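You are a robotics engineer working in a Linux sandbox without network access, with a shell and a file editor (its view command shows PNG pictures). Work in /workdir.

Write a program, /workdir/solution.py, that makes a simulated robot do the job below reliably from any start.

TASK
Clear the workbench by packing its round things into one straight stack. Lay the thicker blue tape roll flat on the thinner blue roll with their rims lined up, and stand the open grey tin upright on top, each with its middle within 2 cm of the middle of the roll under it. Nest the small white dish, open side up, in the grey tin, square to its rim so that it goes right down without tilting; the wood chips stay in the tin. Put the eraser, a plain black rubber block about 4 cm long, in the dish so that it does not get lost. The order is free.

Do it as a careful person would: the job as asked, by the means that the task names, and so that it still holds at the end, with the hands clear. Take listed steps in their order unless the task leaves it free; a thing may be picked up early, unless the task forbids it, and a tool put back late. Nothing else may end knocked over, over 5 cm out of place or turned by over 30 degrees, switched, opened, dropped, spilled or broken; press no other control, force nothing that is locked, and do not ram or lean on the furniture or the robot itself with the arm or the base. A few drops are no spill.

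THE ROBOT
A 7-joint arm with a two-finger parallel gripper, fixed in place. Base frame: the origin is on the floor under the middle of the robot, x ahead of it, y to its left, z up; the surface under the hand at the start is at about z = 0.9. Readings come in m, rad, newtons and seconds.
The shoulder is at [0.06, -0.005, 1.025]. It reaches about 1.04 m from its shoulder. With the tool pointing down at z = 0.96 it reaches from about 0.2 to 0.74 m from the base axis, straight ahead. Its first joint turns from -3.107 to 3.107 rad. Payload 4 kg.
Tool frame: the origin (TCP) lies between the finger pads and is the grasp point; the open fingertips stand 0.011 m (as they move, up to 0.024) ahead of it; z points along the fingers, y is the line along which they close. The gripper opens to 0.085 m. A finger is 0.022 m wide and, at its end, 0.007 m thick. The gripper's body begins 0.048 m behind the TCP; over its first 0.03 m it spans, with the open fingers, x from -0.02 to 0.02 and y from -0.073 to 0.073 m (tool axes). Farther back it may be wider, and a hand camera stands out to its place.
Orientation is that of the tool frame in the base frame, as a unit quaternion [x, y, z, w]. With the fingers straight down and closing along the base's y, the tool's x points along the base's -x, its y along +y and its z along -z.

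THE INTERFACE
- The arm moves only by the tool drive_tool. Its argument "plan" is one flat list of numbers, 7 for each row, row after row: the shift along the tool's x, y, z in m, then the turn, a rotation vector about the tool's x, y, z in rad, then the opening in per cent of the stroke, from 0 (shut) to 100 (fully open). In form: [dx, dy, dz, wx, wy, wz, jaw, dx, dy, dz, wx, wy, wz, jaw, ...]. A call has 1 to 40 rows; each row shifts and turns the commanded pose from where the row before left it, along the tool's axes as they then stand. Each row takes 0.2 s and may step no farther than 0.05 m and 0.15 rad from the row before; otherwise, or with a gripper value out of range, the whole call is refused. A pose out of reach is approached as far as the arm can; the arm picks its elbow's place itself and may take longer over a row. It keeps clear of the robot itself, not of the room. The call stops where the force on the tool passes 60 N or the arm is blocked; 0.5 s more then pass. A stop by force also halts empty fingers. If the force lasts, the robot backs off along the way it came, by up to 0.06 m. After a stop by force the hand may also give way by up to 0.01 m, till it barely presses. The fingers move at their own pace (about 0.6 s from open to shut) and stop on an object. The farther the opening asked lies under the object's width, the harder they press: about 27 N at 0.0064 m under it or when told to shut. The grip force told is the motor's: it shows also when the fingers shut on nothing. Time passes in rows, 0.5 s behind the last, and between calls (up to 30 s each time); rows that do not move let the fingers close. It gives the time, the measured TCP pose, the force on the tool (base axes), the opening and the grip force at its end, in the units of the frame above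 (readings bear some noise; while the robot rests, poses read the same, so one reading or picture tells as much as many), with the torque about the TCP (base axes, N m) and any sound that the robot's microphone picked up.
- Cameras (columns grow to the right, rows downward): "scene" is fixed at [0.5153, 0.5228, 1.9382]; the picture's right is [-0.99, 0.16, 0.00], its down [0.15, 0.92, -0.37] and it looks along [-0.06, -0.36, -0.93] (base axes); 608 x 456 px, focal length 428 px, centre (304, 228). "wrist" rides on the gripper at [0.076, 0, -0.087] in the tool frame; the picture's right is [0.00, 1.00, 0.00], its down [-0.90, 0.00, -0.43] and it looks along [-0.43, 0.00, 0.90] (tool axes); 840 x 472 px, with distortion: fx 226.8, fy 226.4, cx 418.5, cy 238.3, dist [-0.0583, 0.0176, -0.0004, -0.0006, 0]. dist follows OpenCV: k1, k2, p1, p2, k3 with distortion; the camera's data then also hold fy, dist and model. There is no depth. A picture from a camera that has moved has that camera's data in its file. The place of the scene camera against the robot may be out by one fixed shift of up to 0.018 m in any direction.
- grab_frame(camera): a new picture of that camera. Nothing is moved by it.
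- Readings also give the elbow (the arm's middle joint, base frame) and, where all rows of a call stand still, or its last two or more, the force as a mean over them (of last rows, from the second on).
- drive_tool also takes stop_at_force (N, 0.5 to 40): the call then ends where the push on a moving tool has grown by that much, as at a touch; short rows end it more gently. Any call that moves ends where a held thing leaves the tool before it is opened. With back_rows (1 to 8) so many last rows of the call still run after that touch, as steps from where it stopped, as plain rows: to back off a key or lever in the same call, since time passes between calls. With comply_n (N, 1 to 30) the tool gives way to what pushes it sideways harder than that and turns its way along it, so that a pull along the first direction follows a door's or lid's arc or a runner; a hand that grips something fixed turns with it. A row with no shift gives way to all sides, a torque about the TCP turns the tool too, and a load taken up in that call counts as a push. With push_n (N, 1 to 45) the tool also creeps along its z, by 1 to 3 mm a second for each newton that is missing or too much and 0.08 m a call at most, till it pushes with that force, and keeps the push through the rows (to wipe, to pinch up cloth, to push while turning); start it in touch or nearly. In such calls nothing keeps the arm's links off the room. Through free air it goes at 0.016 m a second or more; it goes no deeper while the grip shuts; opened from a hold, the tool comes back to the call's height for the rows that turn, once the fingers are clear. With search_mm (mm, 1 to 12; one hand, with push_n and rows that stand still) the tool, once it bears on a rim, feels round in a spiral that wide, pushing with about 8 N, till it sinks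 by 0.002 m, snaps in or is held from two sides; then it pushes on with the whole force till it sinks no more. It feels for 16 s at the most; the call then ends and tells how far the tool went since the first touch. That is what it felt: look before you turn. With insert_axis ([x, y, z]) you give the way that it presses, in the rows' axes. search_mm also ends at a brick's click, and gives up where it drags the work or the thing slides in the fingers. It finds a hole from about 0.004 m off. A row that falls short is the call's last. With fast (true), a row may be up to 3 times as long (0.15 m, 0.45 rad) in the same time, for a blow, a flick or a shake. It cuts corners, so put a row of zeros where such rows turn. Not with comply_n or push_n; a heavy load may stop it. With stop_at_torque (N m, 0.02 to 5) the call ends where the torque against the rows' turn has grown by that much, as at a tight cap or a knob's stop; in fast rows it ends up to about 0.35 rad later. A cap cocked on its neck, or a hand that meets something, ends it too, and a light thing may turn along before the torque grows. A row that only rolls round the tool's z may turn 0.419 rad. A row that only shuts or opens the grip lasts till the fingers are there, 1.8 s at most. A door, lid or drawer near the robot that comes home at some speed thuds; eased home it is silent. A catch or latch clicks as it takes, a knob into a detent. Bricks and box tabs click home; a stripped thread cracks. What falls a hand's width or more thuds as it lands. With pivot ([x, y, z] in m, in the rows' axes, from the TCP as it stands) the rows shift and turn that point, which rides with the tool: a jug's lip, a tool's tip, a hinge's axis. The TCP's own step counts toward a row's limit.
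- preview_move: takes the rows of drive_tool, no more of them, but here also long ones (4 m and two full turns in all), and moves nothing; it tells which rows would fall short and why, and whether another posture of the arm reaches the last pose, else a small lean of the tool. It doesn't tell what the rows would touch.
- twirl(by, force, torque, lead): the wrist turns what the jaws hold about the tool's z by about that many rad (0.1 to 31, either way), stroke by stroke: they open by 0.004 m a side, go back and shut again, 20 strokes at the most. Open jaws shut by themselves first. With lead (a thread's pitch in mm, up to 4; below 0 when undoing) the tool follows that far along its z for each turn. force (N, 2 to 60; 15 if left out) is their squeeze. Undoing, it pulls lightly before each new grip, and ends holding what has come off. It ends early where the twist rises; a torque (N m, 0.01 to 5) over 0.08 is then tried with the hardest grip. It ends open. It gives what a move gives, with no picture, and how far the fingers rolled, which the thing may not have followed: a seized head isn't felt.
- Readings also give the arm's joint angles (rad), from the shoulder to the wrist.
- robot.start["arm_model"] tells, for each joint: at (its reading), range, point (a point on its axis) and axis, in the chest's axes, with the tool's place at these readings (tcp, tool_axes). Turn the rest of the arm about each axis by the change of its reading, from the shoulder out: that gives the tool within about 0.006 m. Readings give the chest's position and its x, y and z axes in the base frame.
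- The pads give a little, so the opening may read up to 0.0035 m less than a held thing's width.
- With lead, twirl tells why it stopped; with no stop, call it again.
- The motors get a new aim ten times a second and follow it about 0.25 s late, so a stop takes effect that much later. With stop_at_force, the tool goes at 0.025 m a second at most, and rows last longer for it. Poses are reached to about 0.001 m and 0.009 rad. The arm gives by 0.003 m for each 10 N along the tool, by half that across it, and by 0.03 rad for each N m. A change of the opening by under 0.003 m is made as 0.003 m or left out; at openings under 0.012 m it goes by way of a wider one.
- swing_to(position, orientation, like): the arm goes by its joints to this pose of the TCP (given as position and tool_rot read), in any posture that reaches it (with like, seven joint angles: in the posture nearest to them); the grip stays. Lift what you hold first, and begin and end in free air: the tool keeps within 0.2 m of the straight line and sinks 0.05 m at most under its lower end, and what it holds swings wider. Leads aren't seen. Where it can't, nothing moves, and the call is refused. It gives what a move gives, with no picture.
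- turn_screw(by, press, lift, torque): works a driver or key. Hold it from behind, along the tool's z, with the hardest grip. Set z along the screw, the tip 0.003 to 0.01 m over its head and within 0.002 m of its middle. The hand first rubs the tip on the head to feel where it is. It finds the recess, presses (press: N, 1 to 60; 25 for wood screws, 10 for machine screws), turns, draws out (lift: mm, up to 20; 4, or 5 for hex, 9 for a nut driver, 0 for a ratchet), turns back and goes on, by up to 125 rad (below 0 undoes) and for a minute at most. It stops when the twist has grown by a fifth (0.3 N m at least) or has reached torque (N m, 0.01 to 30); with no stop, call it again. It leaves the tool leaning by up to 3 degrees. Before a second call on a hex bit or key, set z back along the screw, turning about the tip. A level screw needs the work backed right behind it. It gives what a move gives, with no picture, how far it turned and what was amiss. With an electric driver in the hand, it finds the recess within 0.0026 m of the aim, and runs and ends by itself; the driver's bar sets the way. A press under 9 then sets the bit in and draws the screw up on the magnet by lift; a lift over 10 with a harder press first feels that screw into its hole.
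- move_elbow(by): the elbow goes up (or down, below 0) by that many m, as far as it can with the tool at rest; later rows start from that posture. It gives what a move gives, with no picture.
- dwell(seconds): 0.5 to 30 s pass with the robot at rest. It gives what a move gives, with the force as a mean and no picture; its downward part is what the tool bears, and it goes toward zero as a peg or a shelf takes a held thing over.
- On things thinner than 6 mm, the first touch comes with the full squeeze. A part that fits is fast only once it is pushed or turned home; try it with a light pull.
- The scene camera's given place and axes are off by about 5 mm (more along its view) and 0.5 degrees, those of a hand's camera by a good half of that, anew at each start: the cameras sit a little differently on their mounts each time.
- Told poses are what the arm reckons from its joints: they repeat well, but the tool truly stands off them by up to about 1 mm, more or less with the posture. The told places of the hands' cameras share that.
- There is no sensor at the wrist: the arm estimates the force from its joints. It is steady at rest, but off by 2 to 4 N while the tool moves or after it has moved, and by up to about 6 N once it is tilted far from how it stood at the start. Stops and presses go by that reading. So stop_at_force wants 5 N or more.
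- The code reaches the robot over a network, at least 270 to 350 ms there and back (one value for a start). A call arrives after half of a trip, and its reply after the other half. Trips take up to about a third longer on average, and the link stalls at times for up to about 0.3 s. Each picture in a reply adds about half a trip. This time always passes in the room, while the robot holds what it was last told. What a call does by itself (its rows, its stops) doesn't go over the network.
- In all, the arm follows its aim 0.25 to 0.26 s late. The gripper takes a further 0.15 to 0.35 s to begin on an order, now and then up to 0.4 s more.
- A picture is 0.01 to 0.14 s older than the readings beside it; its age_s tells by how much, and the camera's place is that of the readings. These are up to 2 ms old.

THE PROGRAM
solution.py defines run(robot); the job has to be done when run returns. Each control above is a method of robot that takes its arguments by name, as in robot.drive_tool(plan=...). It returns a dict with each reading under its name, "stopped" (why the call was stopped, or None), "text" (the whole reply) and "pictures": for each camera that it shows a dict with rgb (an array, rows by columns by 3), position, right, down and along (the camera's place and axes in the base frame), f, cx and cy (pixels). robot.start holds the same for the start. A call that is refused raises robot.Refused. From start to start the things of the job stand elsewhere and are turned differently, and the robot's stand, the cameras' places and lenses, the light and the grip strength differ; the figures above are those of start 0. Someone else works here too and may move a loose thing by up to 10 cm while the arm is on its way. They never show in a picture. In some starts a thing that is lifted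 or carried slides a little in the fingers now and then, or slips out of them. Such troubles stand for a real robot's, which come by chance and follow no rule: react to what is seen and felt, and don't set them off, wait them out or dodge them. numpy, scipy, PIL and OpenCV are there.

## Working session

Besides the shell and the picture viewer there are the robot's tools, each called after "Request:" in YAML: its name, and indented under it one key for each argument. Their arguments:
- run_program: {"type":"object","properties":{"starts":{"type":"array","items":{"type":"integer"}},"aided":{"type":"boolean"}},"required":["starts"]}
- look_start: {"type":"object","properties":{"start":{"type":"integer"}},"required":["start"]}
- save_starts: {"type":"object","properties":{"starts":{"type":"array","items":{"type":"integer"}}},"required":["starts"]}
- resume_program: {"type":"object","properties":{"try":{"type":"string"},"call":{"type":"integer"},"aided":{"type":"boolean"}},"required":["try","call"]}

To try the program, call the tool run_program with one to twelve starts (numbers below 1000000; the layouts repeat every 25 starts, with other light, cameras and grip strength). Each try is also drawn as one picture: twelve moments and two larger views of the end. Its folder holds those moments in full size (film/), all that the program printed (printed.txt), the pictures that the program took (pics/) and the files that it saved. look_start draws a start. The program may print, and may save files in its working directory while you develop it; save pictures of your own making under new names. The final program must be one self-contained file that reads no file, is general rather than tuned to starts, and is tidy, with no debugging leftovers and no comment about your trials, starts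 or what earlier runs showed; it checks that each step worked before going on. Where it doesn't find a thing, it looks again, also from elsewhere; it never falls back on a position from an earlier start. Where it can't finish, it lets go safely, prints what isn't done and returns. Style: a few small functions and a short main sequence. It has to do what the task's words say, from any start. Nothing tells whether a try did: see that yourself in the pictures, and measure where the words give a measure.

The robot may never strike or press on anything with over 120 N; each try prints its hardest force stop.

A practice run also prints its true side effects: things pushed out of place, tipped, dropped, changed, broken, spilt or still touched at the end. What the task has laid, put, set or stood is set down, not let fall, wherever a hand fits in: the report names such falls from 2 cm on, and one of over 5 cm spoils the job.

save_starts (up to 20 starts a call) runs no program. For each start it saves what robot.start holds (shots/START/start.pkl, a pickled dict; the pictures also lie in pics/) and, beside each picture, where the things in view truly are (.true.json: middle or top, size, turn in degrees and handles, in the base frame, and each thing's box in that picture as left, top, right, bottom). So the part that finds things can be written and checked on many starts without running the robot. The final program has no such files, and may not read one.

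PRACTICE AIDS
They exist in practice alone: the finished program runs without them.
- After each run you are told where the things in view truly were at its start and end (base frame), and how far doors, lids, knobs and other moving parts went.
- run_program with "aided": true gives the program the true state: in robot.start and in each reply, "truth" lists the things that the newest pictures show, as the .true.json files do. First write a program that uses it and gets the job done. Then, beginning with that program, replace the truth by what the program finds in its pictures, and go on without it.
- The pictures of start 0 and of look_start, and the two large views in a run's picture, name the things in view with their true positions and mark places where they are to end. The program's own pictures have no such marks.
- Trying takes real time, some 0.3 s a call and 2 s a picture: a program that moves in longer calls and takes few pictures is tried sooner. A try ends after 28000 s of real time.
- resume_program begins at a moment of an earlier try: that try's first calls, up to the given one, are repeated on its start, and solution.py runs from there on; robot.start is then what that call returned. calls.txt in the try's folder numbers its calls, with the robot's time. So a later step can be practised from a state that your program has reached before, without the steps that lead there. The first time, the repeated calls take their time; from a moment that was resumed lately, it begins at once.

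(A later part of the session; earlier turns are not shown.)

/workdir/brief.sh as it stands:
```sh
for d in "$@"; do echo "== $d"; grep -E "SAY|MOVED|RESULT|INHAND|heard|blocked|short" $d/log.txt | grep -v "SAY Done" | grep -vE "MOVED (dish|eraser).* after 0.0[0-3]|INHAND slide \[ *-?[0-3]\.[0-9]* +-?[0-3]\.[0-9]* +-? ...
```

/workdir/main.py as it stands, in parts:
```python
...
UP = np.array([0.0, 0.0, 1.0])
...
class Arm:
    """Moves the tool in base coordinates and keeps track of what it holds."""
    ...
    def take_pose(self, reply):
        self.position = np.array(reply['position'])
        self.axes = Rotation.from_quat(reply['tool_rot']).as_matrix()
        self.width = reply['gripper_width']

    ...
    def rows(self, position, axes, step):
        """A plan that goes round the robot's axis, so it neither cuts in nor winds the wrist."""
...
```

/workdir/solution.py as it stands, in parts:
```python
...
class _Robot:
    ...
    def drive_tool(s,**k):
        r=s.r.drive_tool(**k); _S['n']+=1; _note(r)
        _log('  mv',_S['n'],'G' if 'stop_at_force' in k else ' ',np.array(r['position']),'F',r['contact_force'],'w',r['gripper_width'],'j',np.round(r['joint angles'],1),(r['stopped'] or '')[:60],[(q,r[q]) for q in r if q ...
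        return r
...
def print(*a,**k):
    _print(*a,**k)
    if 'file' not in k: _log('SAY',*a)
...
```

Request:
run_program:
  starts: [112,113,114,115,116,117,118,119,120,121,122,123]
  aided: true

```text
start 112: the program ran to its end; ended at 224 s after 120 calls; force stops 0; side effects: none; picture: runs/026_start112/film.png
truly, at the start (base frame, m): blue masking tape roll middle [0.48, 0.441, 0.971], turned -45.0 degrees; masking tape middle [0.822, 0.263, 0.912], turned -4.0 degrees; scrap tin middle [0.736, -0.029, 0.93], turned -153.0 degrees; white oil dish middle [0.704, 0.168, 0.918], turned -84.0 degrees; black eraser middle [0.303, 0.663, 0.914], turned -39.0 degrees; fret spacing card middle [0.425, 0.281, 0.902], turned -107.0 degrees
truly, at the end (base frame, m): blue masking tape roll middle [0.826, 0.264, 0.949], turned -75.0 degrees; masking tape middle [0.822, 0.263, 0.912], turned -4.0 degrees; scrap tin middle [0.829, 0.259, 1.003], turned -138.0 degrees; white oil dish middle [0.83, 0.259, 1.014], turned -87.0 degrees; black eraser middle [0.83, 0.262, 1.005], turned -167.0 degrees; fret spacing card middle [0.425, 0.281, 0.902], turned -107.0 degrees; outer handscrew handle middle [0.553, 0.404, 0.926], turned to -0.0 degrees (shut 0.0, open 360.0); blue pencil middle [0.381, 0.391, 0.906], turned -117.0 degrees; wooden handscrew clamp middle [0.438, 0.457, 0.925], turned -108.0 degrees; handscrew jaw middle [0.49, 0.456, 0.925], turned to -0.0 degrees (shut -12.0, open 38.0); mahogany offcut middle [0.228, 0.352, 0.933], turned -90.0 degrees; inner handscrew handle middle [0.381, 0.461, 0.927], turned to 0.0 degrees (shut 0.0, open 360.0)
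truly, parts that move: outer handscrew handle turns from 0 (shut) to 360 (open) degrees: -0 at the start, -0 to -0 on the way, -0 at the end; handscrew jaw turns from -12 (shut) to 38 (open) degrees: -0 at the start, -0 to -0 on the way, -0 at the end; inner handscrew handle turns from 0 (shut) to 360 (open) degrees: -0 at the start, -0 to -0 on the way, 0 at the end
Done.

start 113: the program ran to its end; ended at 218 s after 119 calls; force stops 0; side effects: none; picture: runs/026_start113/film.png
truly, at the start (base frame, m): blue masking tape roll middle [0.516, 0.405, 0.971], turned -45.0 degrees; masking tape middle [0.827, 0.179, 0.912], turned 92.0 degrees; scrap tin middle [0.798, 0.014, 0.93], turned -134.0 degrees; white oil dish middle [0.56, 0.064, 0.918], turned -27.0 degrees; black eraser middle [0.338, 0.627, 0.914], turned -39.0 degrees; fret spacing card middle [0.46, 0.246, 0.902], turned -107.0 degrees; mahogany offcut middle [0.263, 0.317, 0.933], turned -90.0 degrees; blue pencil middle [0.416, 0.356, 0.906], turned -117.0 degrees; inner handscrew handle middle [0.416, 0.425, 0.927], turned to -0.0 degrees (shut 0.0, open 360.0); wooden handscrew clamp middle [0.473, 0.422, 0.925], turned -108.0 degrees; outer handscrew handle middle [0.588, 0.369, 0.926], turned to -0.0 degrees (shut 0.0, open 360.0); handscrew jaw middle [0.525, 0.421, 0.925], turned to -0.0 degrees (shut -12.0, open 38.0); spiral notepad middle [0.371, 0.464, 0.905], turned -111.0 degrees; blue bar clamp middle [0.495, -0.014, 0.734], turned -45.0 degrees
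truly, at the end (base frame, m): blue masking tape roll middle [0.828, 0.178, 0.949], turned -68.0 degrees; masking tape middle [0.827, 0.179, 0.912], turned 92.0 degrees; scrap tin middle [0.83, 0.173, 1.003], turned -117.0 degrees; white oil dish middle [0.83, 0.173, 1.014], turned -14.0 degrees; black eraser middle [0.83, 0.172, 1.006], turned -159.0 degrees; fret spacing card middle [0.46, 0.246, 0.902], turned -107.0 degrees; outer handscrew handle middle [0.588, 0.369, 0.926], turned to -0.0 degrees (shut 0.0, open 360.0); blue pencil middle [0.416, 0.356, 0.906], turned -117.0 degrees; mahogany offcut middle [0.263, 0.317, 0.933], turned -90.0 degrees; wooden handscrew clamp middle [0.473, 0.422, 0.925], turned -108.0 degrees; handscrew jaw middle [0.525, 0.421, 0.925], turned to -0.0 degrees (shut -12.0, open 38.0); inner handscrew handle middle [0.416, 0.425, 0.927], turned to 0.0 degrees (shut 0.0, open 360.0)
truly, parts that move: inner handscrew handle turns from 0 (shut) to 360 (open) degrees: -0 at the start, -0 to -0 on the way, 0 at the end; outer handscrew handle turns from 0 (shut) to 360 (open) degrees: -0 at the start, -0 to -0 on the way, -0 at the end; handscrew jaw turns from -12 (shut) to 38 (open) degrees: -0 at the start, -0 to -0 on the way, -0 at the end; blue bar clamp pad slides from 0 (shut) to 25 (open) mm: -0 at the start, -0 to -0 on the way, -0 at the end; blue bar clamp jaw slides from 0 (shut) to 420 (open) mm: 0 at the start, 0 to 0 on the way, 0 at the end
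Done.

start 114: the program ran to its end; ended at 244 s after 131 calls; force stops 0; side effects: none; picture: runs/026_start114/film.png
truly, at the start (base frame, m): blue masking tape roll middle [0.48, 0.37, 0.971], turned -45.0 degrees; masking tape middle [0.782, 0.077, 0.912], turned 38.0 degrees; scrap tin middle [0.657, -0.111, 0.93], turned -121.0 degrees; white oil dish middle [0.521, 0.05, 0.918], turned -170.0 degrees; black eraser middle [0.303, 0.592, 0.914], turned -39.0 degrees; fret spacing card middle [0.425, 0.211, 0.902], turned -107.0 degrees; wood chip middle [0.641, -0.102, 0.908], turned -121.0 degrees; mahogany offcut middle [0.228, 0.282, 0.933], turned -90.0 degrees; wood chip middle [0.657, -0.111, 0.908], turned -117.0 degrees; wood chip middle [0.672, -0.12, 0.908], turned -113.0 degrees; blue pencil middle [0.381, 0.32, 0.906], turned -117.0 degrees
truly, at the end (base frame, m): blue masking tape roll middle [0.784, 0.079, 0.949], turned -79.0 degrees; masking tape middle [0.782, 0.077, 0.912], turned 38.0 degrees; scrap tin middle [0.785, 0.074, 1.003], turned -100.0 degrees; white oil dish middle [0.786, 0.074, 1.016], turned -176.0 degrees; black eraser middle [0.784, 0.075, 1.008], turned -178.0 degrees; fret spacing card middle [0.425, 0.211, 0.902], turned -107.0 degrees; outer handscrew handle middle [0.553, 0.333, 0.926], turned to -0.0 degrees (shut 0.0, open 360.0); blue pencil middle [0.381, 0.32, 0.906], turned -117.0 degrees; handscrew jaw middle [0.49, 0.386, 0.925], turned to -0.0 degrees (shut -12.0, open 38.0); wooden handscrew clamp middle [0.438, 0.387, 0.925], turned -108.0 degrees
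truly, parts that move: outer handscrew handle turns from 0 (shut) to 360 (open) degrees: -0 at the start, -0 to -0 on the way, -0 at the end; handscrew jaw turns from -12 (shut) to 38 (open) degrees: -0 at the start, -0 to -0 on the way, -0 at the end; blue bar clamp pad slides from 0 (shut) to 25 (open) mm: -0 at the start, -0 to -0 on the way, -0 at the end; blue bar clamp handle turns from 0 (shut) to 360 (open) degrees: -0 at the start, -0 to -0 on the way, -0 at the end; blue bar clamp jaw slides from 0 (shut) to 420 (open) mm: 0 at the start, 0 to 0 on the way, 0 at the end; inner handscrew handle turns from 0 (shut) to 360 (open) degrees: -0 at the start, -0 to -0 on the way, 0 at the end
Done.

start 115: the program ran to its end; ended at 232 s after 133 calls; force stops 0; side effects: none; picture: runs/026_start115/film.png
truly, at the start (base frame, m): blue masking tape roll middle [0.445, 0.405, 0.971], turned -45.0 degrees; masking tape middle [0.682, 0.099, 0.912], turned 50.0 degrees; scrap tin middle [0.517, 0.015, 0.93], turned -174.0 degrees; white oil dish middle [0.458, 0.125, 0.918], turned -142.0 degrees; black eraser middle [0.268, 0.627, 0.914], turned -39.0 degrees; wood chip middle [0.519, -0.003, 0.908], turned -166.0 degrees; wood chip middle [0.517, 0.015, 0.908], turned -170.0 degrees; wood chip middle [0.515, 0.033, 0.908], turned -174.0 degrees; fret spacing card middle [0.389, 0.246, 0.902], turned -107.0 degrees; blue bar clamp pad middle [0.485, -0.074, 0.747], slid to -0.0 (shut 0.0, open 0.025); mahogany offcut middle [0.193, 0.317, 0.933], turned -90.0 degrees; blue bar clamp middle [0.425, -0.014, 0.734], turned -45.0 degrees; blue bar clamp jaw middle [0.513, -0.102, 0.734], slid to 0.0 (shut 0.0, open 0.42)
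truly, at the end (base frame, m): blue masking tape roll middle [0.682, 0.102, 0.949], turned -77.0 degrees; masking tape middle [0.682, 0.099, 0.912], turned 50.0 degrees; scrap tin middle [0.684, 0.096, 1.003], turned -169.0 degrees; white oil dish middle [0.684, 0.096, 1.018], turned -150.0 degrees; black eraser middle [0.683, 0.096, 1.009], turned -170.0 degrees; fret spacing card middle [0.389, 0.246, 0.902], turned -107.0 degrees; outer handscrew handle middle [0.518, 0.369, 0.926], turned to -0.0 degrees (shut 0.0, open 360.0); blue pencil middle [0.346, 0.356, 0.906], turned -117.0 degrees; handscrew jaw middle [0.455, 0.421, 0.925], turned to -0.0 degrees (shut -12.0, open 38.0)
truly, parts that move: blue bar clamp pad slides from 0 (shut) to 25 (open) mm: -0 at the start, -0 to -0 on the way, -0 at the end; blue bar clamp jaw slides from 0 (shut) to 420 (open) mm: 0 at the start, 0 to 0 on the way, 0 at the end; outer handscrew handle turns from 0 (shut) to 360 (open) degrees: -0 at the start, -0 to -0 on the way, -0 at the end; handscrew jaw turns from -12 (shut) to 38 (open) degrees: -0 at the start, -0 to -0 on the way, -0 at the end; inner handscrew handle turns from 0 (shut) to 360 (open) degrees: -0 at the start, -0 to -0 on the way, -0 at the end; blue bar clamp handle turns from 0 (shut) to 360 (open) degrees: -0 at the start, -0 to -0 on the way, -0 at the end; grey bar clamp handle turns from 0 (shut) to 360 (open) degrees: 0 at the start, 0 to 0 on the way, 0 at the end; grey bar clamp jaw slides from 0 (shut) to 420 (open) mm: 0 at the start, 0 to 0 on the way, 0 at the end
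Done.

start 116: the program ran to its end; ended at 212 s after 119 calls; force stops 0; side effects: none; picture: runs/026_start116/film.png
truly, at the start (base frame, m): blue masking tape roll middle [0.48, 0.37, 0.971], turned -45.0 degrees; masking tape middle [0.73, 0.263, 0.912], turned -58.0 degrees; scrap tin middle [0.749, 0.011, 0.93], turned 78.0 degrees; white oil dish middle [0.651, 0.1, 0.918], turned 156.0 degrees; black eraser middle [0.303, 0.592, 0.914], turned -39.0 degrees; fret spacing card middle [0.425, 0.211, 0.902], turned -107.0 degrees; blue bar clamp pad middle [0.521, -0.11, 0.747], slid to -0.0 (shut 0.0, open 0.025)
truly, at the end (base frame, m): blue masking tape roll middle [0.73, 0.265, 0.949], turned -61.0 degrees; masking tape middle [0.73, 0.263, 0.912], turned -58.0 degrees; scrap tin middle [0.732, 0.26, 1.003], turned 99.0 degrees; white oil dish middle [0.732, 0.26, 1.015], turned 176.0 degrees; black eraser middle [0.731, 0.26, 1.006], turned -149.0 degrees; fret spacing card middle [0.425, 0.211, 0.902], turned -107.0 degrees; outer handscrew handle middle [0.553, 0.333, 0.926], turned to -0.0 degrees (shut 0.0, open 360.0); blue pencil middle [0.381, 0.32, 0.906], turned -117.0 degrees; wooden handscrew clamp middle [0.438, 0.387, 0.925], turned -108.0 degrees; handscrew jaw middle [0.49, 0.386, 0.925], turned to -0.0 degrees (shut -12.0, open 38.0); inner handscrew handle middle [0.38, 0.39, 0.927], turned to 0.0 degrees (shut 0.0, open 360.0); mahogany offcut middle [0.228, 0.282, 0.933], turned -90.0 degrees; spiral notepad middle [0.336, 0.429, 0.905], turned -111.0 degrees
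truly, parts that move: blue bar clamp pad slides from 0 (shut) to 25 (open) mm: -0 at the start, -0 to -0 on the way, -0 at the end; outer handscrew handle turns from 0 (shut) to 360 (open) degrees: -0 at the start, -0 to -0 on the way, -0 at the end; handscrew jaw turns from -12 (shut) to 38 (open) degrees: -0 at the start, -0 to -0 on the way, -0 at the end; inner handscrew handle turns from 0 (shut) to 360 (open) degrees: -0 at the start, -0 to -0 on the way, 0 at the end
Done.

start 117: the program ran to its end; ended at 221 s after 124 calls; force stops 0; side effects: none; picture: runs/026_start117/film.png
truly, at the start (base frame, m): blue masking tape roll middle [0.48, 0.441, 0.971], turned -45.0 degrees; masking tape middle [0.79, 0.283, 0.912], turned 149.0 degrees; scrap tin middle [0.79, -0.046, 0.93], turned 123.0 degrees; white oil dish middle [0.657, 0.212, 0.918], turned -52.0 degrees; black eraser middle [0.303, 0.663, 0.914], turned -39.0 degrees; mahogany offcut middle [0.228, 0.352, 0.933], turned -90.0 degrees; guitar neck middle [0.04, 0.587, 0.976], turned 63.0 degrees; loose ebony fretboard middle [0.268, 0.554, 0.912], turned -132.0 degrees; inner handscrew handle middle [0.38, 0.461, 0.927], turned to -0.0 degrees (shut 0.0, open 360.0); green bench mat middle [0.247, 0.554, 0.901], turned -45.0 degrees; blue pencil middle [0.381, 0.391, 0.906], turned -117.0 degrees; spiral notepad middle [0.336, 0.499, 0.905], turned -111.0 degrees; small glue bottle middle [0.246, 0.591, 0.911], turned -133.0 degrees; fret spacing card middle [0.425, 0.281, 0.902], turned -107.0 degrees; wooden handscrew clamp middle [0.438, 0.458, 0.925], turned -108.0 degrees
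truly, at the end (base frame, m): blue masking tape roll middle [0.792, 0.283, 0.949], turned -67.0 degrees; masking tape middle [0.79, 0.283, 0.912], turned 149.0 degrees; scrap tin middle [0.794, 0.277, 1.003], turned 150.0 degrees; white oil dish middle [0.795, 0.277, 1.017], turned -53.0 degrees; black eraser middle [0.794, 0.277, 1.008], turned -160.0 degrees; fret spacing card middle [0.425, 0.281, 0.902], turned -107.0 degrees; outer handscrew handle middle [0.553, 0.404, 0.926], turned to 0.0 degrees (shut 0.0, open 360.0); blue pencil middle [0.381, 0.391, 0.906], turned -117.0 degrees; wooden handscrew clamp middle [0.438, 0.458, 0.925], turned -108.0 degrees; handscrew jaw middle [0.49, 0.456, 0.925], turned to -0.0 degrees (shut -12.0, open 38.0); mahogany offcut middle [0.228, 0.352, 0.933], turned -90.0 degrees; inner handscrew handle middle [0.38, 0.461, 0.927], turned to -0.0 degrees (shut 0.0, open 360.0)
truly, parts that move: inner handscrew handle turns from 0 (shut) to 360 (open) degrees: -0 at the start, -0 to -0 on the way, -0 at the end; outer handscrew handle turns from 0 (shut) to 360 (open) degrees: -0 at the start, -0 to -0 on the way, 0 at the end; handscrew jaw turns from -12 (shut) to 38 (open) degrees: -0 at the start, -0 to -0 on the way, -0 at the end; blue bar clamp jaw slides from 0 (shut) to 420 (open) mm: 0 at the start, 0 to 0 on the way, 0 at the end; blue bar clamp handle turns from 0 (shut) to 360 (open) degrees: -0 at the start, -0 to -0 on the way, -0 at the end; vice jaw slides from 0 (shut) to 130 (open) mm: 14 at the start, 14 to 14 on the way, 14 at the end; grey bar clamp handle turns from 0 (shut) to 360 (open) degrees: 0 at the start, 0 to 0 on the way, 0 at the end; grey bar clamp jaw slides from 0 (shut) to 420 (open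) mm: 0 at the start, 0 to 0 on the way, 0 at the end
Done.

start 118: the program ran to its end; ended at 243 s after 130 calls; force stops 0; side effects: none; picture: runs/026_start118/film.png
truly, at the start (base frame, m): blue masking tape roll middle [0.601, 0.222, 0.971], turned -90.0 degrees; masking tape middle [0.729, -0.201, 0.912], turned -83.0 degrees; scrap tin middle [0.586, -0.229, 0.93], turned 159.0 degrees; white oil dish middle [0.374, -0.031, 0.918], turned 109.0 degrees; black eraser middle [0.633, 0.504, 0.914], turned -84.0 degrees; fret spacing card middle [0.449, 0.148, 0.902], turned -152.0 degrees; mahogany offcut middle [0.36, 0.338, 0.933], turned -135.0 degrees; blue pencil middle [0.496, 0.257, 0.906], turned -162.0 degrees; inner handscrew handle middle [0.545, 0.307, 0.927], turned to -0.0 degrees (shut 0.0, open 360.0); wooden handscrew clamp middle [0.583, 0.264, 0.925], turned -153.0 degrees; handscrew jaw middle [0.619, 0.226, 0.925], turned to -0.0 degrees (shut -12.0, open 38.0); outer handscrew handle middle [0.627, 0.144, 0.926], turned to -0.0 degrees (shut 0.0, open 360.0); spiral notepad middle [0.541, 0.365, 0.905], turned -156.0 degrees; loose ebony fretboard middle [0.531, 0.452, 0.912], turned -177.0 degrees; green bench mat middle [0.517, 0.467, 0.901], turned -90.0 degrees
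truly, at the end (base frame, m): blue masking tape roll middle [0.73, -0.2, 0.949], turned -125.0 degrees; masking tape middle [0.729, -0.201, 0.912], turned -83.0 degrees; scrap tin middle [0.73, -0.206, 1.003], turned 165.0 degrees; white oil dish middle [0.731, -0.207, 1.015], turned 88.0 degrees; black eraser middle [0.73, -0.206, 1.006], turned 154.0 degrees; fret spacing card middle [0.449, 0.148, 0.902], turned -152.0 degrees; outer handscrew handle middle [0.627, 0.144, 0.926], turned to -0.0 degrees (shut 0.0, open 360.0)
truly, parts that move: inner handscrew handle turns from 0 (shut) to 360 (open) degrees: -0 at the start, -0 to -0 on the way, -0 at the end; handscrew jaw turns from -12 (shut) to 38 (open) degrees: -0 at the start, -0 to -0 on the way, -0 at the end; outer handscrew handle turns from 0 (shut) to 360 (open) degrees: -0 at the start, -0 to -0 on the way, -0 at the end; blue bar clamp jaw slides from 0 (shut) to 420 (open) mm: 0 at the start, 0 to 0 on the way, 0 at the end
Done.

start 119: the program ran to its end; ended at 242 s after 125 calls; force stops 0; side effects: none; picture: runs/026_start119/film.png
truly, at the start (base frame, m): blue masking tape roll middle [0.48, 0.37, 0.971], turned -45.0 degrees; masking tape middle [0.682, 0.298, 0.912], turned -45.0 degrees; scrap tin middle [0.747, -0.009, 0.93], turned 165.0 degrees; white oil dish middle [0.528, 0.032, 0.918], turned 82.0 degrees; black eraser middle [0.303, 0.592, 0.914], turned -39.0 degrees; mahogany offcut middle [0.228, 0.282, 0.933], turned -90.0 degrees; inner handscrew handle middle [0.38, 0.39, 0.927], turned to -0.0 degrees (shut 0.0, open 360.0); blue pencil middle [0.381, 0.32, 0.906], turned -117.0 degrees; spiral notepad middle [0.336, 0.429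, 0.905], turned -111.0 degrees; wooden handscrew clamp middle [0.438, 0.387, 0.925], turned -108.0 degrees; loose ebony fretboard middle [0.268, 0.483, 0.912], turned -132.0 degrees; fret spacing card middle [0.425, 0.211, 0.902], turned -107.0 degrees; green bench mat middle [0.247, 0.483, 0.901], turned -45.0 degrees; handscrew jaw middle [0.49, 0.386, 0.925], turned to -0.0 degrees (shut -12.0, open 38.0); small glue bottle middle [0.246, 0.52, 0.911], turned -133.0 degrees; guitar neck middle [0.04, 0.516, 0.976], turned 63.0 degrees
truly, at the end (base frame, m): blue masking tape roll middle [0.681, 0.298, 0.949], turned -54.0 degrees; masking tape middle [0.682, 0.298, 0.912], turned -45.0 degrees; scrap tin middle [0.683, 0.295, 1.003], turned -169.0 degrees; white oil dish middle [0.683, 0.295, 1.014], turned 114.0 degrees; black eraser middle [0.682, 0.295, 1.006], turned -141.0 degrees; fret spacing card middle [0.425, 0.211, 0.902], turned -107.0 degrees; outer handscrew handle middle [0.553, 0.333, 0.926], turned to -0.0 degrees (shut 0.0, open 360.0); blue pencil middle [0.381, 0.32, 0.906], turned -117.0 degrees; wooden handscrew clamp middle [0.438, 0.387, 0.925], turned -108.0 degrees; handscrew jaw middle [0.49, 0.386, 0.925], turned to -0.0 degrees (shut -12.0, open 38.0); inner handscrew handle middle [0.38, 0.39, 0.927], turned to -0.0 degrees (shut 0.0, open 360.0); mahogany offcut middle [0.228, 0.282, 0.933], turned -90.0 degrees; spiral notepad middle [0.336, 0.429, 0.905], turned -111.0 degrees
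truly, parts that move: inner handscrew handle turns from 0 (shut) to 360 (open) degrees: -0 at the start, -0 to -0 on the way, -0 at the end; handscrew jaw turns from -12 (shut) to 38 (open) degrees: -0 at the start, -0 to -0 on the way, -0 at the end; outer handscrew handle turns from 0 (shut) to 360 (open) degrees: -0 at the start, -0 to -0 on the way, -0 at the end
Done.

start 120: the program ran to its end; ended at 236 s after 129 calls; force stops 0; side effects: none; picture: runs/026_start120/film.png
truly, at the start (base frame, m): blue masking tape roll middle [0.48, 0.37, 0.971], turned -45.0 degrees; masking tape middle [0.733, 0.008, 0.912], turned 14.0 degrees; scrap tin middle [0.62, -0.115, 0.93], turned -43.0 degrees; white oil dish middle [0.588, 0.14, 0.918], turned -126.0 degrees; black eraser middle [0.303, 0.592, 0.914], turned -39.0 degrees; wood chip middle [0.608, -0.128, 0.908], turned -43.0 degrees; wood chip middle [0.62, -0.115, 0.908], turned -39.0 degrees; wood chip middle [0.632, -0.102, 0.908], turned -35.0 degrees; blue bar clamp pad middle [0.521, -0.11, 0.747], slid to -0.0 (shut 0.0, open 0.025)
truly, at the end (base frame, m): blue masking tape roll middle [0.734, 0.009, 0.949], turned -79.0 degrees; masking tape middle [0.733, 0.008, 0.912], turned 14.0 degrees; scrap tin middle [0.735, 0.001, 1.003], turned -30.0 degrees; white oil dish middle [0.735, 0.0, 1.018], turned -138.0 degrees; black eraser middle [0.734, 0.0, 1.009], turned -176.0 degrees; fret spacing card middle [0.425, 0.211, 0.902], turned -107.0 degrees; outer handscrew handle middle [0.553, 0.333, 0.926], turned to -0.0 degrees (shut 0.0, open 360.0)
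truly, parts that move: blue bar clamp pad slides from 0 (shut) to 25 (open) mm: -0 at the start, -0 to -0 on the way, -0 at the end; outer handscrew handle turns from 0 (shut) to 360 (open) degrees: -0 at the start, -0 to -0 on the way, -0 at the end; blue bar clamp handle turns from 0 (shut) to 360 (open) degrees: -0 at the start, -0 to -0 on the way, -0 at the end; blue bar clamp jaw slides from 0 (shut) to 420 (open) mm: 0 at the start, 0 to 0 on the way, 0 at the end; handscrew jaw turns from -12 (shut) to 38 (open) degrees: -0 at the start, -0 to -0 on the way, -0 at the end; inner handscrew handle turns from 0 (shut) to 360 (open) degrees: -0 at the start, -0 to -0 on the way, -0 at the end
Done.

start 121: the program ran to its end; ended at 292 s after 151 calls; force stops 0; side effects: none; picture: runs/026_start121/film.png
truly, at the start (base frame, m): blue masking tape roll middle [0.516, 0.405, 0.971], turned -45.0 degrees; masking tape middle [0.784, 0.308, 0.912], turned -15.0 degrees; scrap tin middle [0.751, -0.107, 0.93], turned -134.0 degrees; white oil dish middle [0.68, 0.16, 0.918], turned -23.0 degrees; black eraser middle [0.338, 0.627, 0.914], turned -39.0 degrees; mahogany offcut middle [0.263, 0.317, 0.933], turned -90.0 degrees; fret spacing card middle [0.46, 0.246, 0.902], turned -107.0 degrees; blue pencil middle [0.416, 0.356, 0.906], turned -117.0 degrees; inner handscrew handle middle [0.416, 0.425, 0.927], turned to -0.0 degrees (shut 0.0, open 360.0); wooden handscrew clamp middle [0.473, 0.422, 0.925], turned -108.0 degrees
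truly, at the end (base frame, m): blue masking tape roll middle [0.787, 0.305, 0.949], turned -59.0 degrees; masking tape middle [0.784, 0.308, 0.912], turned -15.0 degrees; scrap tin middle [0.789, 0.301, 1.003], turned -101.0 degrees; white oil dish middle [0.789, 0.301, 1.017], turned -20.0 degrees; black eraser middle [0.788, 0.304, 1.009], turned -163.0 degrees; fret spacing card middle [0.46, 0.246, 0.902], turned -107.0 degrees; blue pencil middle [0.416, 0.356, 0.906], turned -117.0 degrees; outer handscrew handle middle [0.588, 0.369, 0.926], turned to 0.0 degrees (shut 0.0, open 360.0); mahogany offcut middle [0.263, 0.317, 0.933], turned -90.0 degrees; wooden handscrew clamp middle [0.473, 0.422, 0.925], turned -108.0 degrees; handscrew jaw middle [0.525, 0.421, 0.925], turned to 0.0 degrees (shut -12.0, open 38.0); inner handscrew handle middle [0.416, 0.425, 0.927], turned to 0.0 degrees (shut 0.0, open 360.0); spiral notepad middle [0.371, 0.464, 0.905], turned -111.0 degrees
truly, parts that move: inner handscrew handle turns from 0 (shut) to 360 (open) degrees: -0 at the start, -0 to -0 on the way, 0 at the end; handscrew jaw turns from -12 (shut) to 38 (open) degrees: -0 at the start, -0 to -0 on the way, 0 at the end; outer handscrew handle turns from 0 (shut) to 360 (open) degrees: -0 at the start, -0 to -0 on the way, 0 at the end
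Setback: the eraser slipped out of the fingers
Setback: the dish slipped out of the fingers
Done.

start 122: the program ran to its end; ended at 244 s after 129 calls; force stops 0; side effects: none; picture: runs/026_start122/film.png
truly, at the start (base frame, m): blue masking tape roll middle [0.516, 0.405, 0.971], turned -45.0 degrees; masking tape middle [0.788, 0.274, 0.912], turned -49.0 degrees; scrap tin middle [0.781, 0.0, 0.93], turned 95.0 degrees; white oil dish middle [0.571, 0.096, 0.918], turned 76.0 degrees; black eraser middle [0.338, 0.627, 0.914], turned -39.0 degrees; fret spacing card middle [0.46, 0.246, 0.902], turned -107.0 degrees; mahogany offcut middle [0.263, 0.317, 0.933], turned -90.0 degrees; blue bar clamp middle [0.495, -0.014, 0.734], turned -45.0 degrees; blue bar clamp pad middle [0.556, -0.074, 0.747], slid to -0.0 (shut 0.0, open 0.025)
truly, at the end (base frame, m): blue masking tape roll middle [0.789, 0.271, 0.949], turned -61.0 degrees; masking tape middle [0.788, 0.274, 0.912], turned -49.0 degrees; scrap tin middle [0.791, 0.264, 1.003], turned 119.0 degrees; white oil dish middle [0.791, 0.264, 1.014], turned 94.0 degrees; black eraser middle [0.792, 0.263, 1.006], turned -151.0 degrees; fret spacing card middle [0.46, 0.246, 0.902], turned -107.0 degrees; blue pencil middle [0.416, 0.356, 0.906], turned -117.0 degrees; outer handscrew handle middle [0.588, 0.369, 0.926], turned to -0.0 degrees (shut 0.0, open 360.0); mahogany offcut middle [0.263, 0.317, 0.933], turned -90.0 degrees; wooden handscrew clamp middle [0.473, 0.422, 0.925], turned -108.0 degrees; handscrew jaw middle [0.525, 0.421, 0.925], turned to -0.0 degrees (shut -12.0, open 38.0); inner handscrew handle middle [0.416, 0.425, 0.927], turned to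 0.0 degrees (shut 0.0, open 360.0); spiral notepad middle [0.371, 0.464, 0.905], turned -111.0 degrees
truly, parts that move: blue bar clamp pad slides from 0 (shut) to 25 (open) mm: -0 at the start, -0 to -0 on the way, -0 at the end; outer handscrew handle turns from 0 (shut) to 360 (open) degrees: -0 at the start, -0 to -0 on the way, -0 at the end; handscrew jaw turns from -12 (shut) to 38 (open) degrees: -0 at the start, -0 to -0 on the way, -0 at the end; inner handscrew handle turns from 0 (shut) to 360 (open) degrees: -0 at the start, -0 to -0 on the way, 0 at the end
Done.

start 123: the program ran to its end; ended at 298 s after 154 calls; force stops 0; side effects: none; picture: runs/026_start123/film.png
truly, at the start (base frame, m): blue masking tape roll middle [0.48, 0.37, 0.971], turned -45.0 degrees; masking tape middle [0.714, 0.116, 0.912], turned 54.0 degrees; scrap tin middle [0.688, -0.159, 0.93], turned 52.0 degrees; white oil dish middle [0.496, 0.031, 0.918], turned -114.0 degrees; black eraser middle [0.303, 0.592, 0.914], turned -39.0 degrees; mahogany offcut middle [0.228, 0.282, 0.933], turned -90.0 degrees; blue pencil middle [0.381, 0.32, 0.906], turned -117.0 degrees; inner handscrew handle middle [0.38, 0.39, 0.927], turned to -0.0 degrees (shut 0.0, open 360.0); fret spacing card middle [0.425, 0.211, 0.902], turned -107.0 degrees; wooden handscrew clamp middle [0.438, 0.387, 0.925], turned -108.0 degrees; spiral notepad middle [0.336, 0.429, 0.905], turned -111.0 degrees; loose ebony fretboard middle [0.268, 0.483, 0.912], turned -132.0 degrees; handscrew jaw middle [0.49, 0.386, 0.925], turned to -0.0 degrees (shut -12.0, open 38.0); green bench mat middle [0.247, 0.483, 0.901], turned -45.0 degrees; outer handscrew handle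 middle [0.553, 0.333, 0.926], turned to -0.0 degrees (shut 0.0, open 360.0); small glue bottle middle [0.246, 0.52, 0.911], turned -133.0 degrees
truly, at the end (base frame, m): blue masking tape roll middle [0.716, 0.119, 0.949], turned -74.0 degrees; masking tape middle [0.714, 0.116, 0.912], turned 54.0 degrees; scrap tin middle [0.718, 0.114, 1.003], turned 78.0 degrees; white oil dish middle [0.718, 0.115, 1.014], turned -102.0 degrees; black eraser middle [0.717, 0.116, 1.006], turned -163.0 degrees; fret spacing card middle [0.425, 0.211, 0.902], turned -107.0 degrees; outer handscrew handle middle [0.553, 0.333, 0.926], turned to -0.0 degrees (shut 0.0, open 360.0); blue pencil middle [0.381, 0.32, 0.906], turned -117.0 degrees; handscrew jaw middle [0.49, 0.386, 0.925], turned to -0.0 degrees (shut -12.0, open 38.0); wooden handscrew clamp middle [0.438, 0.387, 0.925], turned -108.0 degrees; mahogany offcut middle [0.228, 0.282, 0.933], turned -90.0 degrees; inner handscrew handle middle [0.38, 0.39, 0.927], turned to -0.0 degrees (shut 0.0, open 360.0)
truly, parts that move: inner handscrew handle turns from 0 (shut) to 360 (open) degrees: -0 at the start, -0 to -0 on the way, -0 at the end; handscrew jaw turns from -12 (shut) to 38 (open) degrees: -0 at the start, -0 to -0 on the way, -0 at the end; outer handscrew handle turns from 0 (shut) to 360 (open) degrees: -0 at the start, -0 to -0 on the way, -0 at the end
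Setback: the tin did not come to rest on the thick roll
Done.
```

```bash
cd /workdir && bash brief.sh runs/026*; grep -B4 "did not come" runs/026_start123/log.txt | sed 's/  */ /g; s/\[ /[/g' | cut -c1-150; grep -h "MOVED" runs/0*/log.txt | awk '{a=$(NF-2); b=$NF; if (a>0.09 && b>0.09) print}' | sed 's/  */ /g' | cut -c1-150 | head -20
```

```text
== runs/026_start112
170.8 MOVED tin [0.737, -0.029, 0.93] [0.793, -0.03, 0.936] tilt 5 tcp before 0.049 after 0.109
170.8 MOVED dish [0.738, -0.029, 0.941] [0.792, -0.031, 0.947] tilt 7 tcp before 0.038 after 0.098
170.8 MOVED eraser [0.737, -0.028, 0.933] [0.795, -0.03, 0.939] tilt 5 tcp before 0.046 after 0.106
172.8 MOVED tin [0.793, -0.03, 0.936] [0.801, -0.029, 0.93] tilt 0 tcp before 0.115 after 0.168
172.8 MOVED dish [0.792, -0.031, 0.947] [0.802, -0.03, 0.941] tilt 3 tcp before 0.105 after 0.160
172.8 MOVED eraser [0.795, -0.03, 0.939] [0.804, -0.028, 0.933] tilt 3 tcp before 0.113 after 0.167
224.1 RESULT thick roll [4. 1. 37.] t0 tin [3. -5. 54.] t0 dish [1. 0. 11.] t2 eraser [0. 3. -9.] t2
== runs/026_start113
217.4 RESULT thick roll [1. -1. 37.] t0 tin [2. -5. 54.] t0 dish [0. 0. 11.] t0 eraser [0. -1. -8.] t0
== runs/026_start114
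 65.9 INHAND slide [2.4 1.6 -6.5] thick roll [0.785, 0.08, 0.95] t1
178.5 INHAND slide [1.8 2.6 0.3] dish [0.658, -0.107, 0.957] t8
244.1 RESULT thick roll [2. 2. 37.] t0 tin [1. -5. 54.] t0 dish [1. 0. 13.] t2 eraser [-2. 1. -8.] t2
== runs/026_start115
231.9 RESULT thick roll [0. 3. 37.] t0 tin [2. -6. 54.] t0 dish [0. 0. 15.] t1 eraser [-1. 0. -9.] t1
== runs/026_start116
212.0 RESULT thick roll [0. 2. 37.] t0 tin [2. -5. 54.] t0 dish [0. 0. 12.] t1 eraser [-1. 0. -9.] t1
== runs/026_start117
221.2 RESULT thick roll [2. 0. 37.] t0 tin [2. -6. 54.] t0 dish [1. 0. 14.] t2 eraser [-1. 0. -9.] t2
== runs/026_start118
145.8 INHAND slide [-1.1 -0. 1.6] eraser [0.374, -0.03, 0.915] t14
242.5 RESULT thick roll [1. 1. 37.] t0 tin [0. -6. 54.] t0 dish [1. -1. 12.] t1 eraser [-1. 1. -9.] t1
== runs/026_start119
174.4 INHAND slide [0.2 -1.7 1.6] dish [0.747, -0.008, 0.96] t5
241.4 RESULT thick roll [-1. 0. 37.] t0 tin [2. -3. 54.] t0 dish [0. 0. 11.] t1 eraser [-1. 0. -8.] t1
== runs/026_start120
186.8 MOVED tin [0.619, -0.116, 0.93] [0.614, -0.12, 0.93] tilt 0 tcp before 0.054 after 0.108
186.8 MOVED dish [0.619, -0.116, 0.945] [0.614, -0.12, 0.945] tilt 1 tcp before 0.039 after 0.093
198.0 MOVED tin [0.614, -0.12, 0.93] [0.612, -0.114, 0.93] tilt 0 tcp before 0.069 after 0.049
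236.2 RESULT thick roll [1. 1. 37.] t0 tin [1. -8. 54.] t0 dish [0. -1. 15.] t1 eraser [-1. 0. -9.] t1
== runs/026_start121
106.8 mv 56 [0.6023 0.2218 1.038] F [0.6, -1.4, 0.3] w 0.0064 j [0.6 0.7 0.6 0.9 -0.3 1.6 0.4] stopped in row 14: the held thing left the tool; the command [('heard', 'th
106.8 SAY Setback: the eraser slipped out of the fingers
185.1 SAY Setback: the dish slipped out of the fingers
224.9 INHAND slide [1.3 0.2 -8.] dish [0.752, -0.111, 0.951] t2
291.3 RESULT thick roll [3. -3. 37.] t0 tin [2. -4. 54.] t0 dish [0. 0. 14.] t1 eraser [-1. 3. -8.] t1
== runs/026_start122
 64.5 INHAND slide [-0.1 0.3 4.] thick roll [0.789, 0.272, 0.953] t4
243.6 RESULT thick roll [1. -3. 37.] t0 tin [2. -7. 54.] t0 dish [0. 0. 11.] t1 eraser [1. -1. -8.] t1
== runs/026_start123
243.2 SAY Setback: the tin did not come to rest on the thick roll
252.1 INHAND slide [-1. 0.2 -17.1] tin [0.69, -0.158, 0.931] t1
297.4 RESULT thick roll [2. 3. 37.] t0 tin [2. -5. 54.] t0 dish [0. 1. 11.] t1 eraser [-1. 1. -8.] t1
240.3 mv 123 [0.7192 0.1147 1.051 ] F [0.3, 0.3, -1.1] w 0.0796 j [0.3 0.9 0.6 0.5 -0.5 1.7 0.2] 
241.8 mv 124 G [0.7187 0.1147 1.0399] F [1.2, 0.4, -0.4] w 0.0796 j [0.3 0.9 0.6 0.6 -0.5 1.6 0.2] 
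243.2 mv 125 G [0.7189 0.1144 1.0395] F [1.3, 0.9, 0.6] w 0.0796 j [0.3 0.9 0.6 0.6 -0.5 1.6 0.2] stopped in row 3: the force on the tool changed by a
243.2 SETTLE 16.7 tin
243.2 SAY Setback: the tin did not come to rest on the thick roll
 MOVED eraser [0.59, 0.074, 0.91] [0.59 0.073 0.985] tilt 0 dist tcp 0.106
 MOVED eraser [0.59, 0.073, 0.984] [ 0.621 -0.114 0.984] tilt 0 dist tcp 0.192
 MOVED eraser [0.621, -0.114, 0.984] [ 0.729 -0.136 0.984] tilt 0 dist tcp 0.114
 MOVED dish [0.729, -0.133, 0.945] [ 0.729 -0.133 1.035] tilt 1 dist tcp 0.093
 MOVED eraser [0.729, -0.133, 0.937] [ 0.729 -0.133 1.026] tilt 1 dist tcp 0.101
 MOVED dish [0.729, -0.132, 1.034] [0.723 0.245 1.034] tilt 1 dist tcp 0.377
 MOVED eraser [0.729, -0.133, 1.026] [0.723 0.245 1.025] tilt 1 dist tcp 0.378
 MOVED dish [0.723, 0.245, 1.034] [0.826 0.283 1.035] tilt 1 dist tcp 0.110
 MOVED eraser [0.724, 0.245, 1.025] [0.826 0.282 1.026] tilt 1 dist tcp 0.109
 MOVED tin [0.585, -0.228, 0.93] [ 0.58 -0.244 0.93 ] tilt 0 dist tcp 0.108
 MOVED tin [0.58, -0.244, 0.93] [ 0.572 -0.25 0.93 ] tilt 0 dist tcp 0.119
 MOVED dish [0.575, -0.242, 0.962] [ 0.568 -0.248 0.962] tilt 35 dist tcp 0.095
 MOVED eraser [0.572, -0.24, 0.954] [ 0.565 -0.244 0.954] tilt 35 dist tcp 0.103
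127.4 MOVED dish [0.446, 0.024, 0.932] [0.427, -0.002, 0.921] tilt 4 tcp before 0.114 after 0.114
127.4 MOVED eraser [0.443, 0.023, 0.925] [0.427, -0.001, 0.912] tilt 4 tcp before 0.120 after 0.120
172.8 MOVED tin [0.793, -0.03, 0.936] [0.801, -0.029, 0.93] tilt 0 tcp before 0.115 after 0.168
172.8 MOVED dish [0.792, -0.031, 0.947] [0.802, -0.03, 0.941] tilt 3 tcp before 0.105 after 0.160
172.8 MOVED eraser [0.795, -0.03, 0.939] [0.804, -0.028, 0.933] tilt 3 tcp before 0.113 after 0.167
```

```bash
cd /workdir && awk '$1>150 && $1<190' runs/026_start112/log.txt | sed 's/  */ /g; s/\[ /[/g' | cut -c1-170; echo; awk '$1>176 && $1<203' runs/026_start120/log.txt | sed 's/  */ /g; s/\[ /[/g' | cut -c1-170
```

```text
152.0 mv 78 G [0.7379 -0.0291 0.9937] F [0.3, 0.2, 0.9] w 0.072 j [0.1 0.9 0.5 0.7 -0.4 1.4 0.2] 
154.5 mv 79 G [0.737 -0.0288 0.9776] F [0.6, 0.6, 2.9] w 0.072 j [0.1 0.9 0.5 0.8 -0.4 1.4 0.2] stopped in row 9: the force on the tool changed by as much a 
154.5 SETTLE 2.2 dish
154.5 INHAND slide [-1.1 -1.3 -0.7] dish [0.736, -0.03, 0.958] t3
155.9 MOVED dish [0.736, -0.03, 0.958] [0.737, -0.03, 0.942] tilt 4 tcp before 0.020 after 0.019
155.9 MOVED eraser [0.735, -0.029, 0.949] [0.736, -0.029, 0.933] tilt 4 tcp before 0.029 after 0.028
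155.9 mv 80 [0.738 -0.029 0.9773] F [0.1, 0.2, 2.3] w 0.085 j [0.1 0.9 0.5 0.8 -0.4 1.4 0.2] 
157.6 mv 81 [0.7378 -0.0292 1.0117] F [-0.4, 0.5, 0.9] w 0.085 j [0.1 0.9 0.5 0.7 -0.4 1.5 0.2] 
157.6 LOOSE dish [0.737, -0.03, 0.942] t4
158.7 mv 82 [0.738 -0.029 1.039] F [-0.2, -0.4, -0.7] w 0.085 j [0.1 0.9 0.5 0.6 -0.4 1.6 0.1] 
160.0 mv 83 [0.6623 -0.0256 1.04 ] F [1.1, 0.7, 1.6] w 0.085 j [0.1 0.8 0.5 0.8 -0.3 1.7 0.2] 
160.0 fit tin moved [0.1 2.4 -8.8] err [1.3 -0.3 -8.8] share 0.97
160.0 FOUND tin [0.7372 -0.0292 0.96 ] err [1.2 -0.2 -0. ] chips 0.00 dark 0.17 calls 3
162.6 mv 85 [0.7439 -0.0351 1.0397] F [-0.6, 0.2, 0.8] w 0.0648 j [0.1 0.9 0.6 0.6 -0.4 1.6 -0.6] 
165.6 mv 86 G [0.7439 -0.0354 0.9981] F [0.7, 1.2, 2.4] w 0.0648 j [0.1 1. 0.6 0.5 -0.4 1.6 -0.6] 
169.2 mv 87 G [0.7436 -0.0357 0.978 ] F [0.6, -0.6, 1.5] w 0.0659 j [0.2 1. 0.7 0.6 -0.4 1.5 -0.6] stopped in row 11: the force on the tool changed by as much 
169.2 SETTLE -1.2 - PRESS dish [0.738, -0.029, 0.941] t3 | tin [0.737, -0.029, 0.93] t0
170.8 MOVED tin [0.737, -0.029, 0.93] [0.793, -0.03, 0.936] tilt 5 tcp before 0.049 after 0.109
170.8 MOVED dish [0.738, -0.029, 0.941] [0.792, -0.031, 0.947] tilt 7 tcp before 0.038 after 0.098
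170.8 MOVED eraser [0.737, -0.028, 0.933] [0.795, -0.03, 0.939] tilt 5 tcp before 0.046 after 0.106
170.8 mv 88 [0.7447 -0.0349 1.0386] F [0.2, -0.3, 1.2] w 0.0706 j [0.1 0.9 0.6 0.5 -0.4 1.7 -0.6] 
172.8 MOVED tin [0.793, -0.03, 0.936] [0.801, -0.029, 0.93] tilt 0 tcp before 0.115 after 0.168
172.8 MOVED dish [0.792, -0.031, 0.947] [0.802, -0.03, 0.941] tilt 3 tcp before 0.105 after 0.160
172.8 MOVED eraser [0.795, -0.03, 0.939] [0.804, -0.028, 0.933] tilt 3 tcp before 0.113 after 0.167
172.8 mv 89 [0.6615 -0.0264 1.0399] F [1.1, 0.7, 2.4] w 0.0706 j [0.1 0.8 0.5 0.8 -0.3 1.7 0.2] 
174.9 mv 91 [0.6428 -0.0254 1.1604] F [0.8, 0.7, 1.8] w 0.0706 j [0.1 0.7 0.5 0.5 -0.3 1.9 0.1] 
177.2 mv 93 [0.7213 -0.0242 1.04 ] F [0.5, -0.1, 0.2] w 0.0706 j [0.1 0.9 0.5 0.5 -0.4 1.7 0.1] 
177.2 fit tin moved [1.5 -0.1 -9.9] err [2.3 -0.9 -9.9] share 0.97
177.2 FOUND tin [0.8024 -0.0296 0.96 ] err [1.4 -0.6 -0. ] chips 0.00 dark 0.15 calls 7
179.7 mv 95 [0.8056 -0.0276 1.0392] F [-2.2, 0.1, 1.2] w 0.0655 j [-0.1 0.9 0.2 0.5 -0.5 1.4 0.9] 
182.5 mv 96 G [0.8053 -0.0272 0.9987] F [0.8, -0.5, 3.0] w 0.0655 j [-0.1 1. 0.2 0.5 -0.5 1.4 1. ] 
186.2 mv 97 G [0.8071 -0.0296 0.9802] F [1.5, -0.4, 13.7] w 0.0612 j [-0.1 0.9 0.2 0.7 -0.5 1.3 1. ] 
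186.2 SETTLE -0.6 - PRESS dish [0.802, -0.03, 0.941] t2 | tin [0.801, -0.029, 0.93] t0
187.8 mv 98 [0.8066 -0.0285 1.0261] F [-0.2, 0.1, 2.5] w 0.0698 j [-0.1 1. 0.2 0.5 -0.5 1.5 0.9] 
188.9 mv 99 [0.8077 -0.0297 1.0405] F [-0.2, -0.2, 0.5] w 0.0698 j [-0.1 0.9 0.2 0.5 -0.5 1.4 0.9] 

176.4 mv 97 [0.5455 -0.1009 1.0394] F [0.1, -1.4, -0.1] w 0.0853 j [0.1 0.5 0.6 1.3 -0.2 1.4 0.2] 
176.4 fit tin moved [-1.7 0.1 -7.3] err [-0.3 -1.1 -7.3] share 1.00
176.4 FOUND tin [0.6197 -0.1162 0.96 ] err [-0.3 -1.2 -0. ] chips 0.00 dark 0.19 calls 3
179.2 mv 99 [0.6259 -0.1233 1.04 ] F [-0.3, 0.2, 1.0] w 0.0651 j [0.2 0.7 0.7 1. -0.4 1.5 -0.5] 
182.2 mv 100 G [0.6254 -0.1233 0.998 ] F [-0.7, -0.6, 1.8] w 0.0651 j [0.2 0.7 0.7 1.1 -0.4 1.4 -0.5] 
185.3 mv 101 G [0.6273 -0.1222 0.983 ] F [-0.2, 0.4, 4.9] w 0.0561 j [0.2 0.7 0.7 1.2 -0.4 1.3 -0.5] stopped in row 11: the force on the tool changed by as much 
185.3 SETTLE 4.2 - PRESS dish [0.619, -0.116, 0.945] t1 | tin [0.619, -0.116, 0.93] t0
186.8 MOVED tin [0.619, -0.116, 0.93] [0.614, -0.12, 0.93] tilt 0 tcp before 0.054 after 0.108
186.8 MOVED dish [0.619, -0.116, 0.945] [0.614, -0.12, 0.945] tilt 1 tcp before 0.039 after 0.093
186.8 mv 102 [0.625 -0.123 1.0379] F [1.0, -0.4, -1.1] w 0.0708 j [0.2 0.7 0.7 1.1 -0.4 1.5 -0.5] 
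188.9 mv 103 [0.5454 -0.1015 1.04 ] F [1.1, 0.2, 0.2] w 0.0708 j [0.1 0.5 0.5 1.3 -0.2 1.4 0.2] 
188.9 fit tin moved [0. 2.2 -6.8] err [-0.3 -1.5 -6.8] share 1.00
188.9 FOUND tin [0.6139 -0.1214 0.96 ] err [-0.1 -1.4 -0. ] chips 0.00 dark 0.21 calls 3
191.5 mv 105 [0.6222 -0.1171 1.0391] F [-0.8, -0.9, 0.6] w 0.0655 j [-0.1 0.6 0.4 1. -0.3 1.5 0.9] 
194.7 mv 106 G [0.6214 -0.1166 0.9979] F [0.4, 0.5, 1.2] w 0.0655 j [-0.1 0.6 0.3 1.2 -0.3 1.3 0.9] 
198.0 MOVED tin [0.614, -0.12, 0.93] [0.612, -0.114, 0.93] tilt 0 tcp before 0.069 after 0.049
198.0 mv 107 G [0.6226 -0.1175 0.9778] F [0.8, 0.0, 1.2] w 0.0743 j [-0.1 0.6 0.3 1.2 -0.3 1.3 1. ] stopped in row 11: the force on the tool changed by as much 
198.0 SETTLE -1.0 - PRESS dish [0.612, -0.115, 0.945] t1 | tin [0.612, -0.114, 0.93] t0
199.6 mv 108 [0.6218 -0.1168 1.0402] F [-0.1, 0.0, -0.4] w 0.0703 j [-0.1 0.6 0.3 1.1 -0.3 1.4 0.9] 
201.8 mv 109 [0.539 -0.1053 1.0409] F [0.7, 0.5, 0.0] w 0.0703 j [0.1 0.5 0.5 1.3 -0.2 1.4 0.2] 
201.8 fit tin moved [0.3 -1.4 -6.8] err [-0.7 -1.3 -6.8] share 1.00
201.8 FOUND tin [0.6113 -0.1156 0.96 ] err [-0.7 -1.6 -0. ] chips 0.00 dark 0.14 calls 3
```

```bash
cd /workdir && sed -n 85,89p runs/026_start112/calls.txt; cat main.py > solution.py; cat >> solution.py <<'E'

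def run(robot):
    np.set_printoptions(precision=4,suppress=True)
    arm=Arm(robot); arm.opening=0.07
    def show(r): print(r['time_s'],r['position'],r['contact_force'],r['gripper_width'],r['grasp_force'],[(t['name'][:5],t['centre'],t['tilt']) for t in r['truth'] if t['name'] in('scrap tin','white oil dish')])
    show(robot.start)
    for k in range(5):
        r=robot.drive_tool(plan=arm.rows(arm.position+0.012*UP,arm.axes,0.02)); show(r); arm.take_pose(r)
E
```

```text
85 162.6 s drive_tool
86 165.6 s drive_tool
87 169.2 s drive_tool
88 170.8 s drive_tool
89 172.8 s drive_tool
```

Request:
resume_program:
  try: "026_start112"
  call: 87
  aided: true

```text
start 112: the program ran to its end; ended at 175 s after 5 calls; force stops 0; side effects: none; picture: runs/027_start112/film.png
truly, at the start (base frame, m): blue masking tape roll middle [0.48, 0.441, 0.971], turned -45.0 degrees; masking tape middle [0.822, 0.263, 0.912], turned -4.0 degrees; scrap tin middle [0.736, -0.029, 0.93], turned -153.0 degrees; white oil dish middle [0.704, 0.168, 0.918], turned -84.0 degrees; black eraser middle [0.303, 0.663, 0.914], turned -39.0 degrees; fret spacing card middle [0.425, 0.281, 0.902], turned -107.0 degrees
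truly, at the end (base frame, m): blue masking tape roll middle [0.826, 0.264, 0.949], turned -75.0 degrees; masking tape middle [0.822, 0.263, 0.912], turned -4.0 degrees; scrap tin middle [0.737, -0.024, 0.93], turned -152.0 degrees; white oil dish middle [0.738, -0.025, 0.941], turned -101.0 degrees; black eraser middle [0.737, -0.025, 0.933], turned 178.0 degrees
truly, parts that move: outer handscrew handle turns from 0 (shut) to 360 (open) degrees: -0 at the start, -0 to -0 on the way, -0 at the end; handscrew jaw turns from -12 (shut) to 38 (open) degrees: -0 at the start, -0 to -0 on the way, -0 at the end; inner handscrew handle turns from 0 (shut) to 360 (open) degrees: -0 at the start, -0 to -0 on the way, 0 at the end; blue bar clamp pad slides from 0 (shut) to 25 (open) mm: -0 at the start, -0 to -0 on the way, -0 at the end; blue bar clamp jaw slides from 0 (shut) to 420 (open) mm: 0 at the start, 0 to 0 on the way, 0 at the end; blue bar clamp handle turns from 0 (shut) to 360 (open) degrees: -0 at the start, -0 to -0 on the way, -0 at the end; grey bar clamp handle turns from 0 (shut) to 360 (open) degrees: 0 at the start, 0 to 0 on the way, 0 at the end; grey bar clamp jaw slides from 0 (shut) to 420 (open) mm: 0 at the start, 0 to 0 on the way, 0 at the end
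169.2 [0.7437, -0.0356, 0.978] [0.6, -0.6, 1.5] 0.0659 0.1 [('scrap', [0.737, -0.029, 0.93], 0), ('white', [0.738, -0.029, 0.941], 3)]
170.7 [0.7435, -0.0353, 0.9901] [-0.7, 0.0, -0.6] 0.0706 0.0 [('scrap', [0.737, -0.024, 0.93], 0), ('white', [0.738, -0.025, 0.941], 3)]
171.7 [0.7434, -0.035, 1.0014] [-0.7, -0.9, 0.6] 0.0706 0.0 [('scrap', [0.737, -0.024, 0.93], 0), ('white', [0.738, -0.025, 0.941], 3)]
172.7 [0.7437, -0.0359, 1.0132] [0.5, 1.5, 0.8] 0.0706 0.0 [('scrap', [0.737, -0.024, 0.93], 0), ('white', [0.738, -0.025, 0.941], 3)]
173.7 [0.7446, -0.0355, 1.0247] [-1.1, 0.6, 1.5] 0.0706 0.1 [('scrap', [0.737, -0.024, 0.93], 0), ('white', [0.738, -0.025, 0.941], 3)]
174.7 [0.7446, -0.0356, 1.0364] [1.0, 0.4, 0.5] 0.0706 0.1 [('scrap', [0.737, -0.024, 0.93], 0), ('white', [0.738, -0.025, 0.941], 3)]
```

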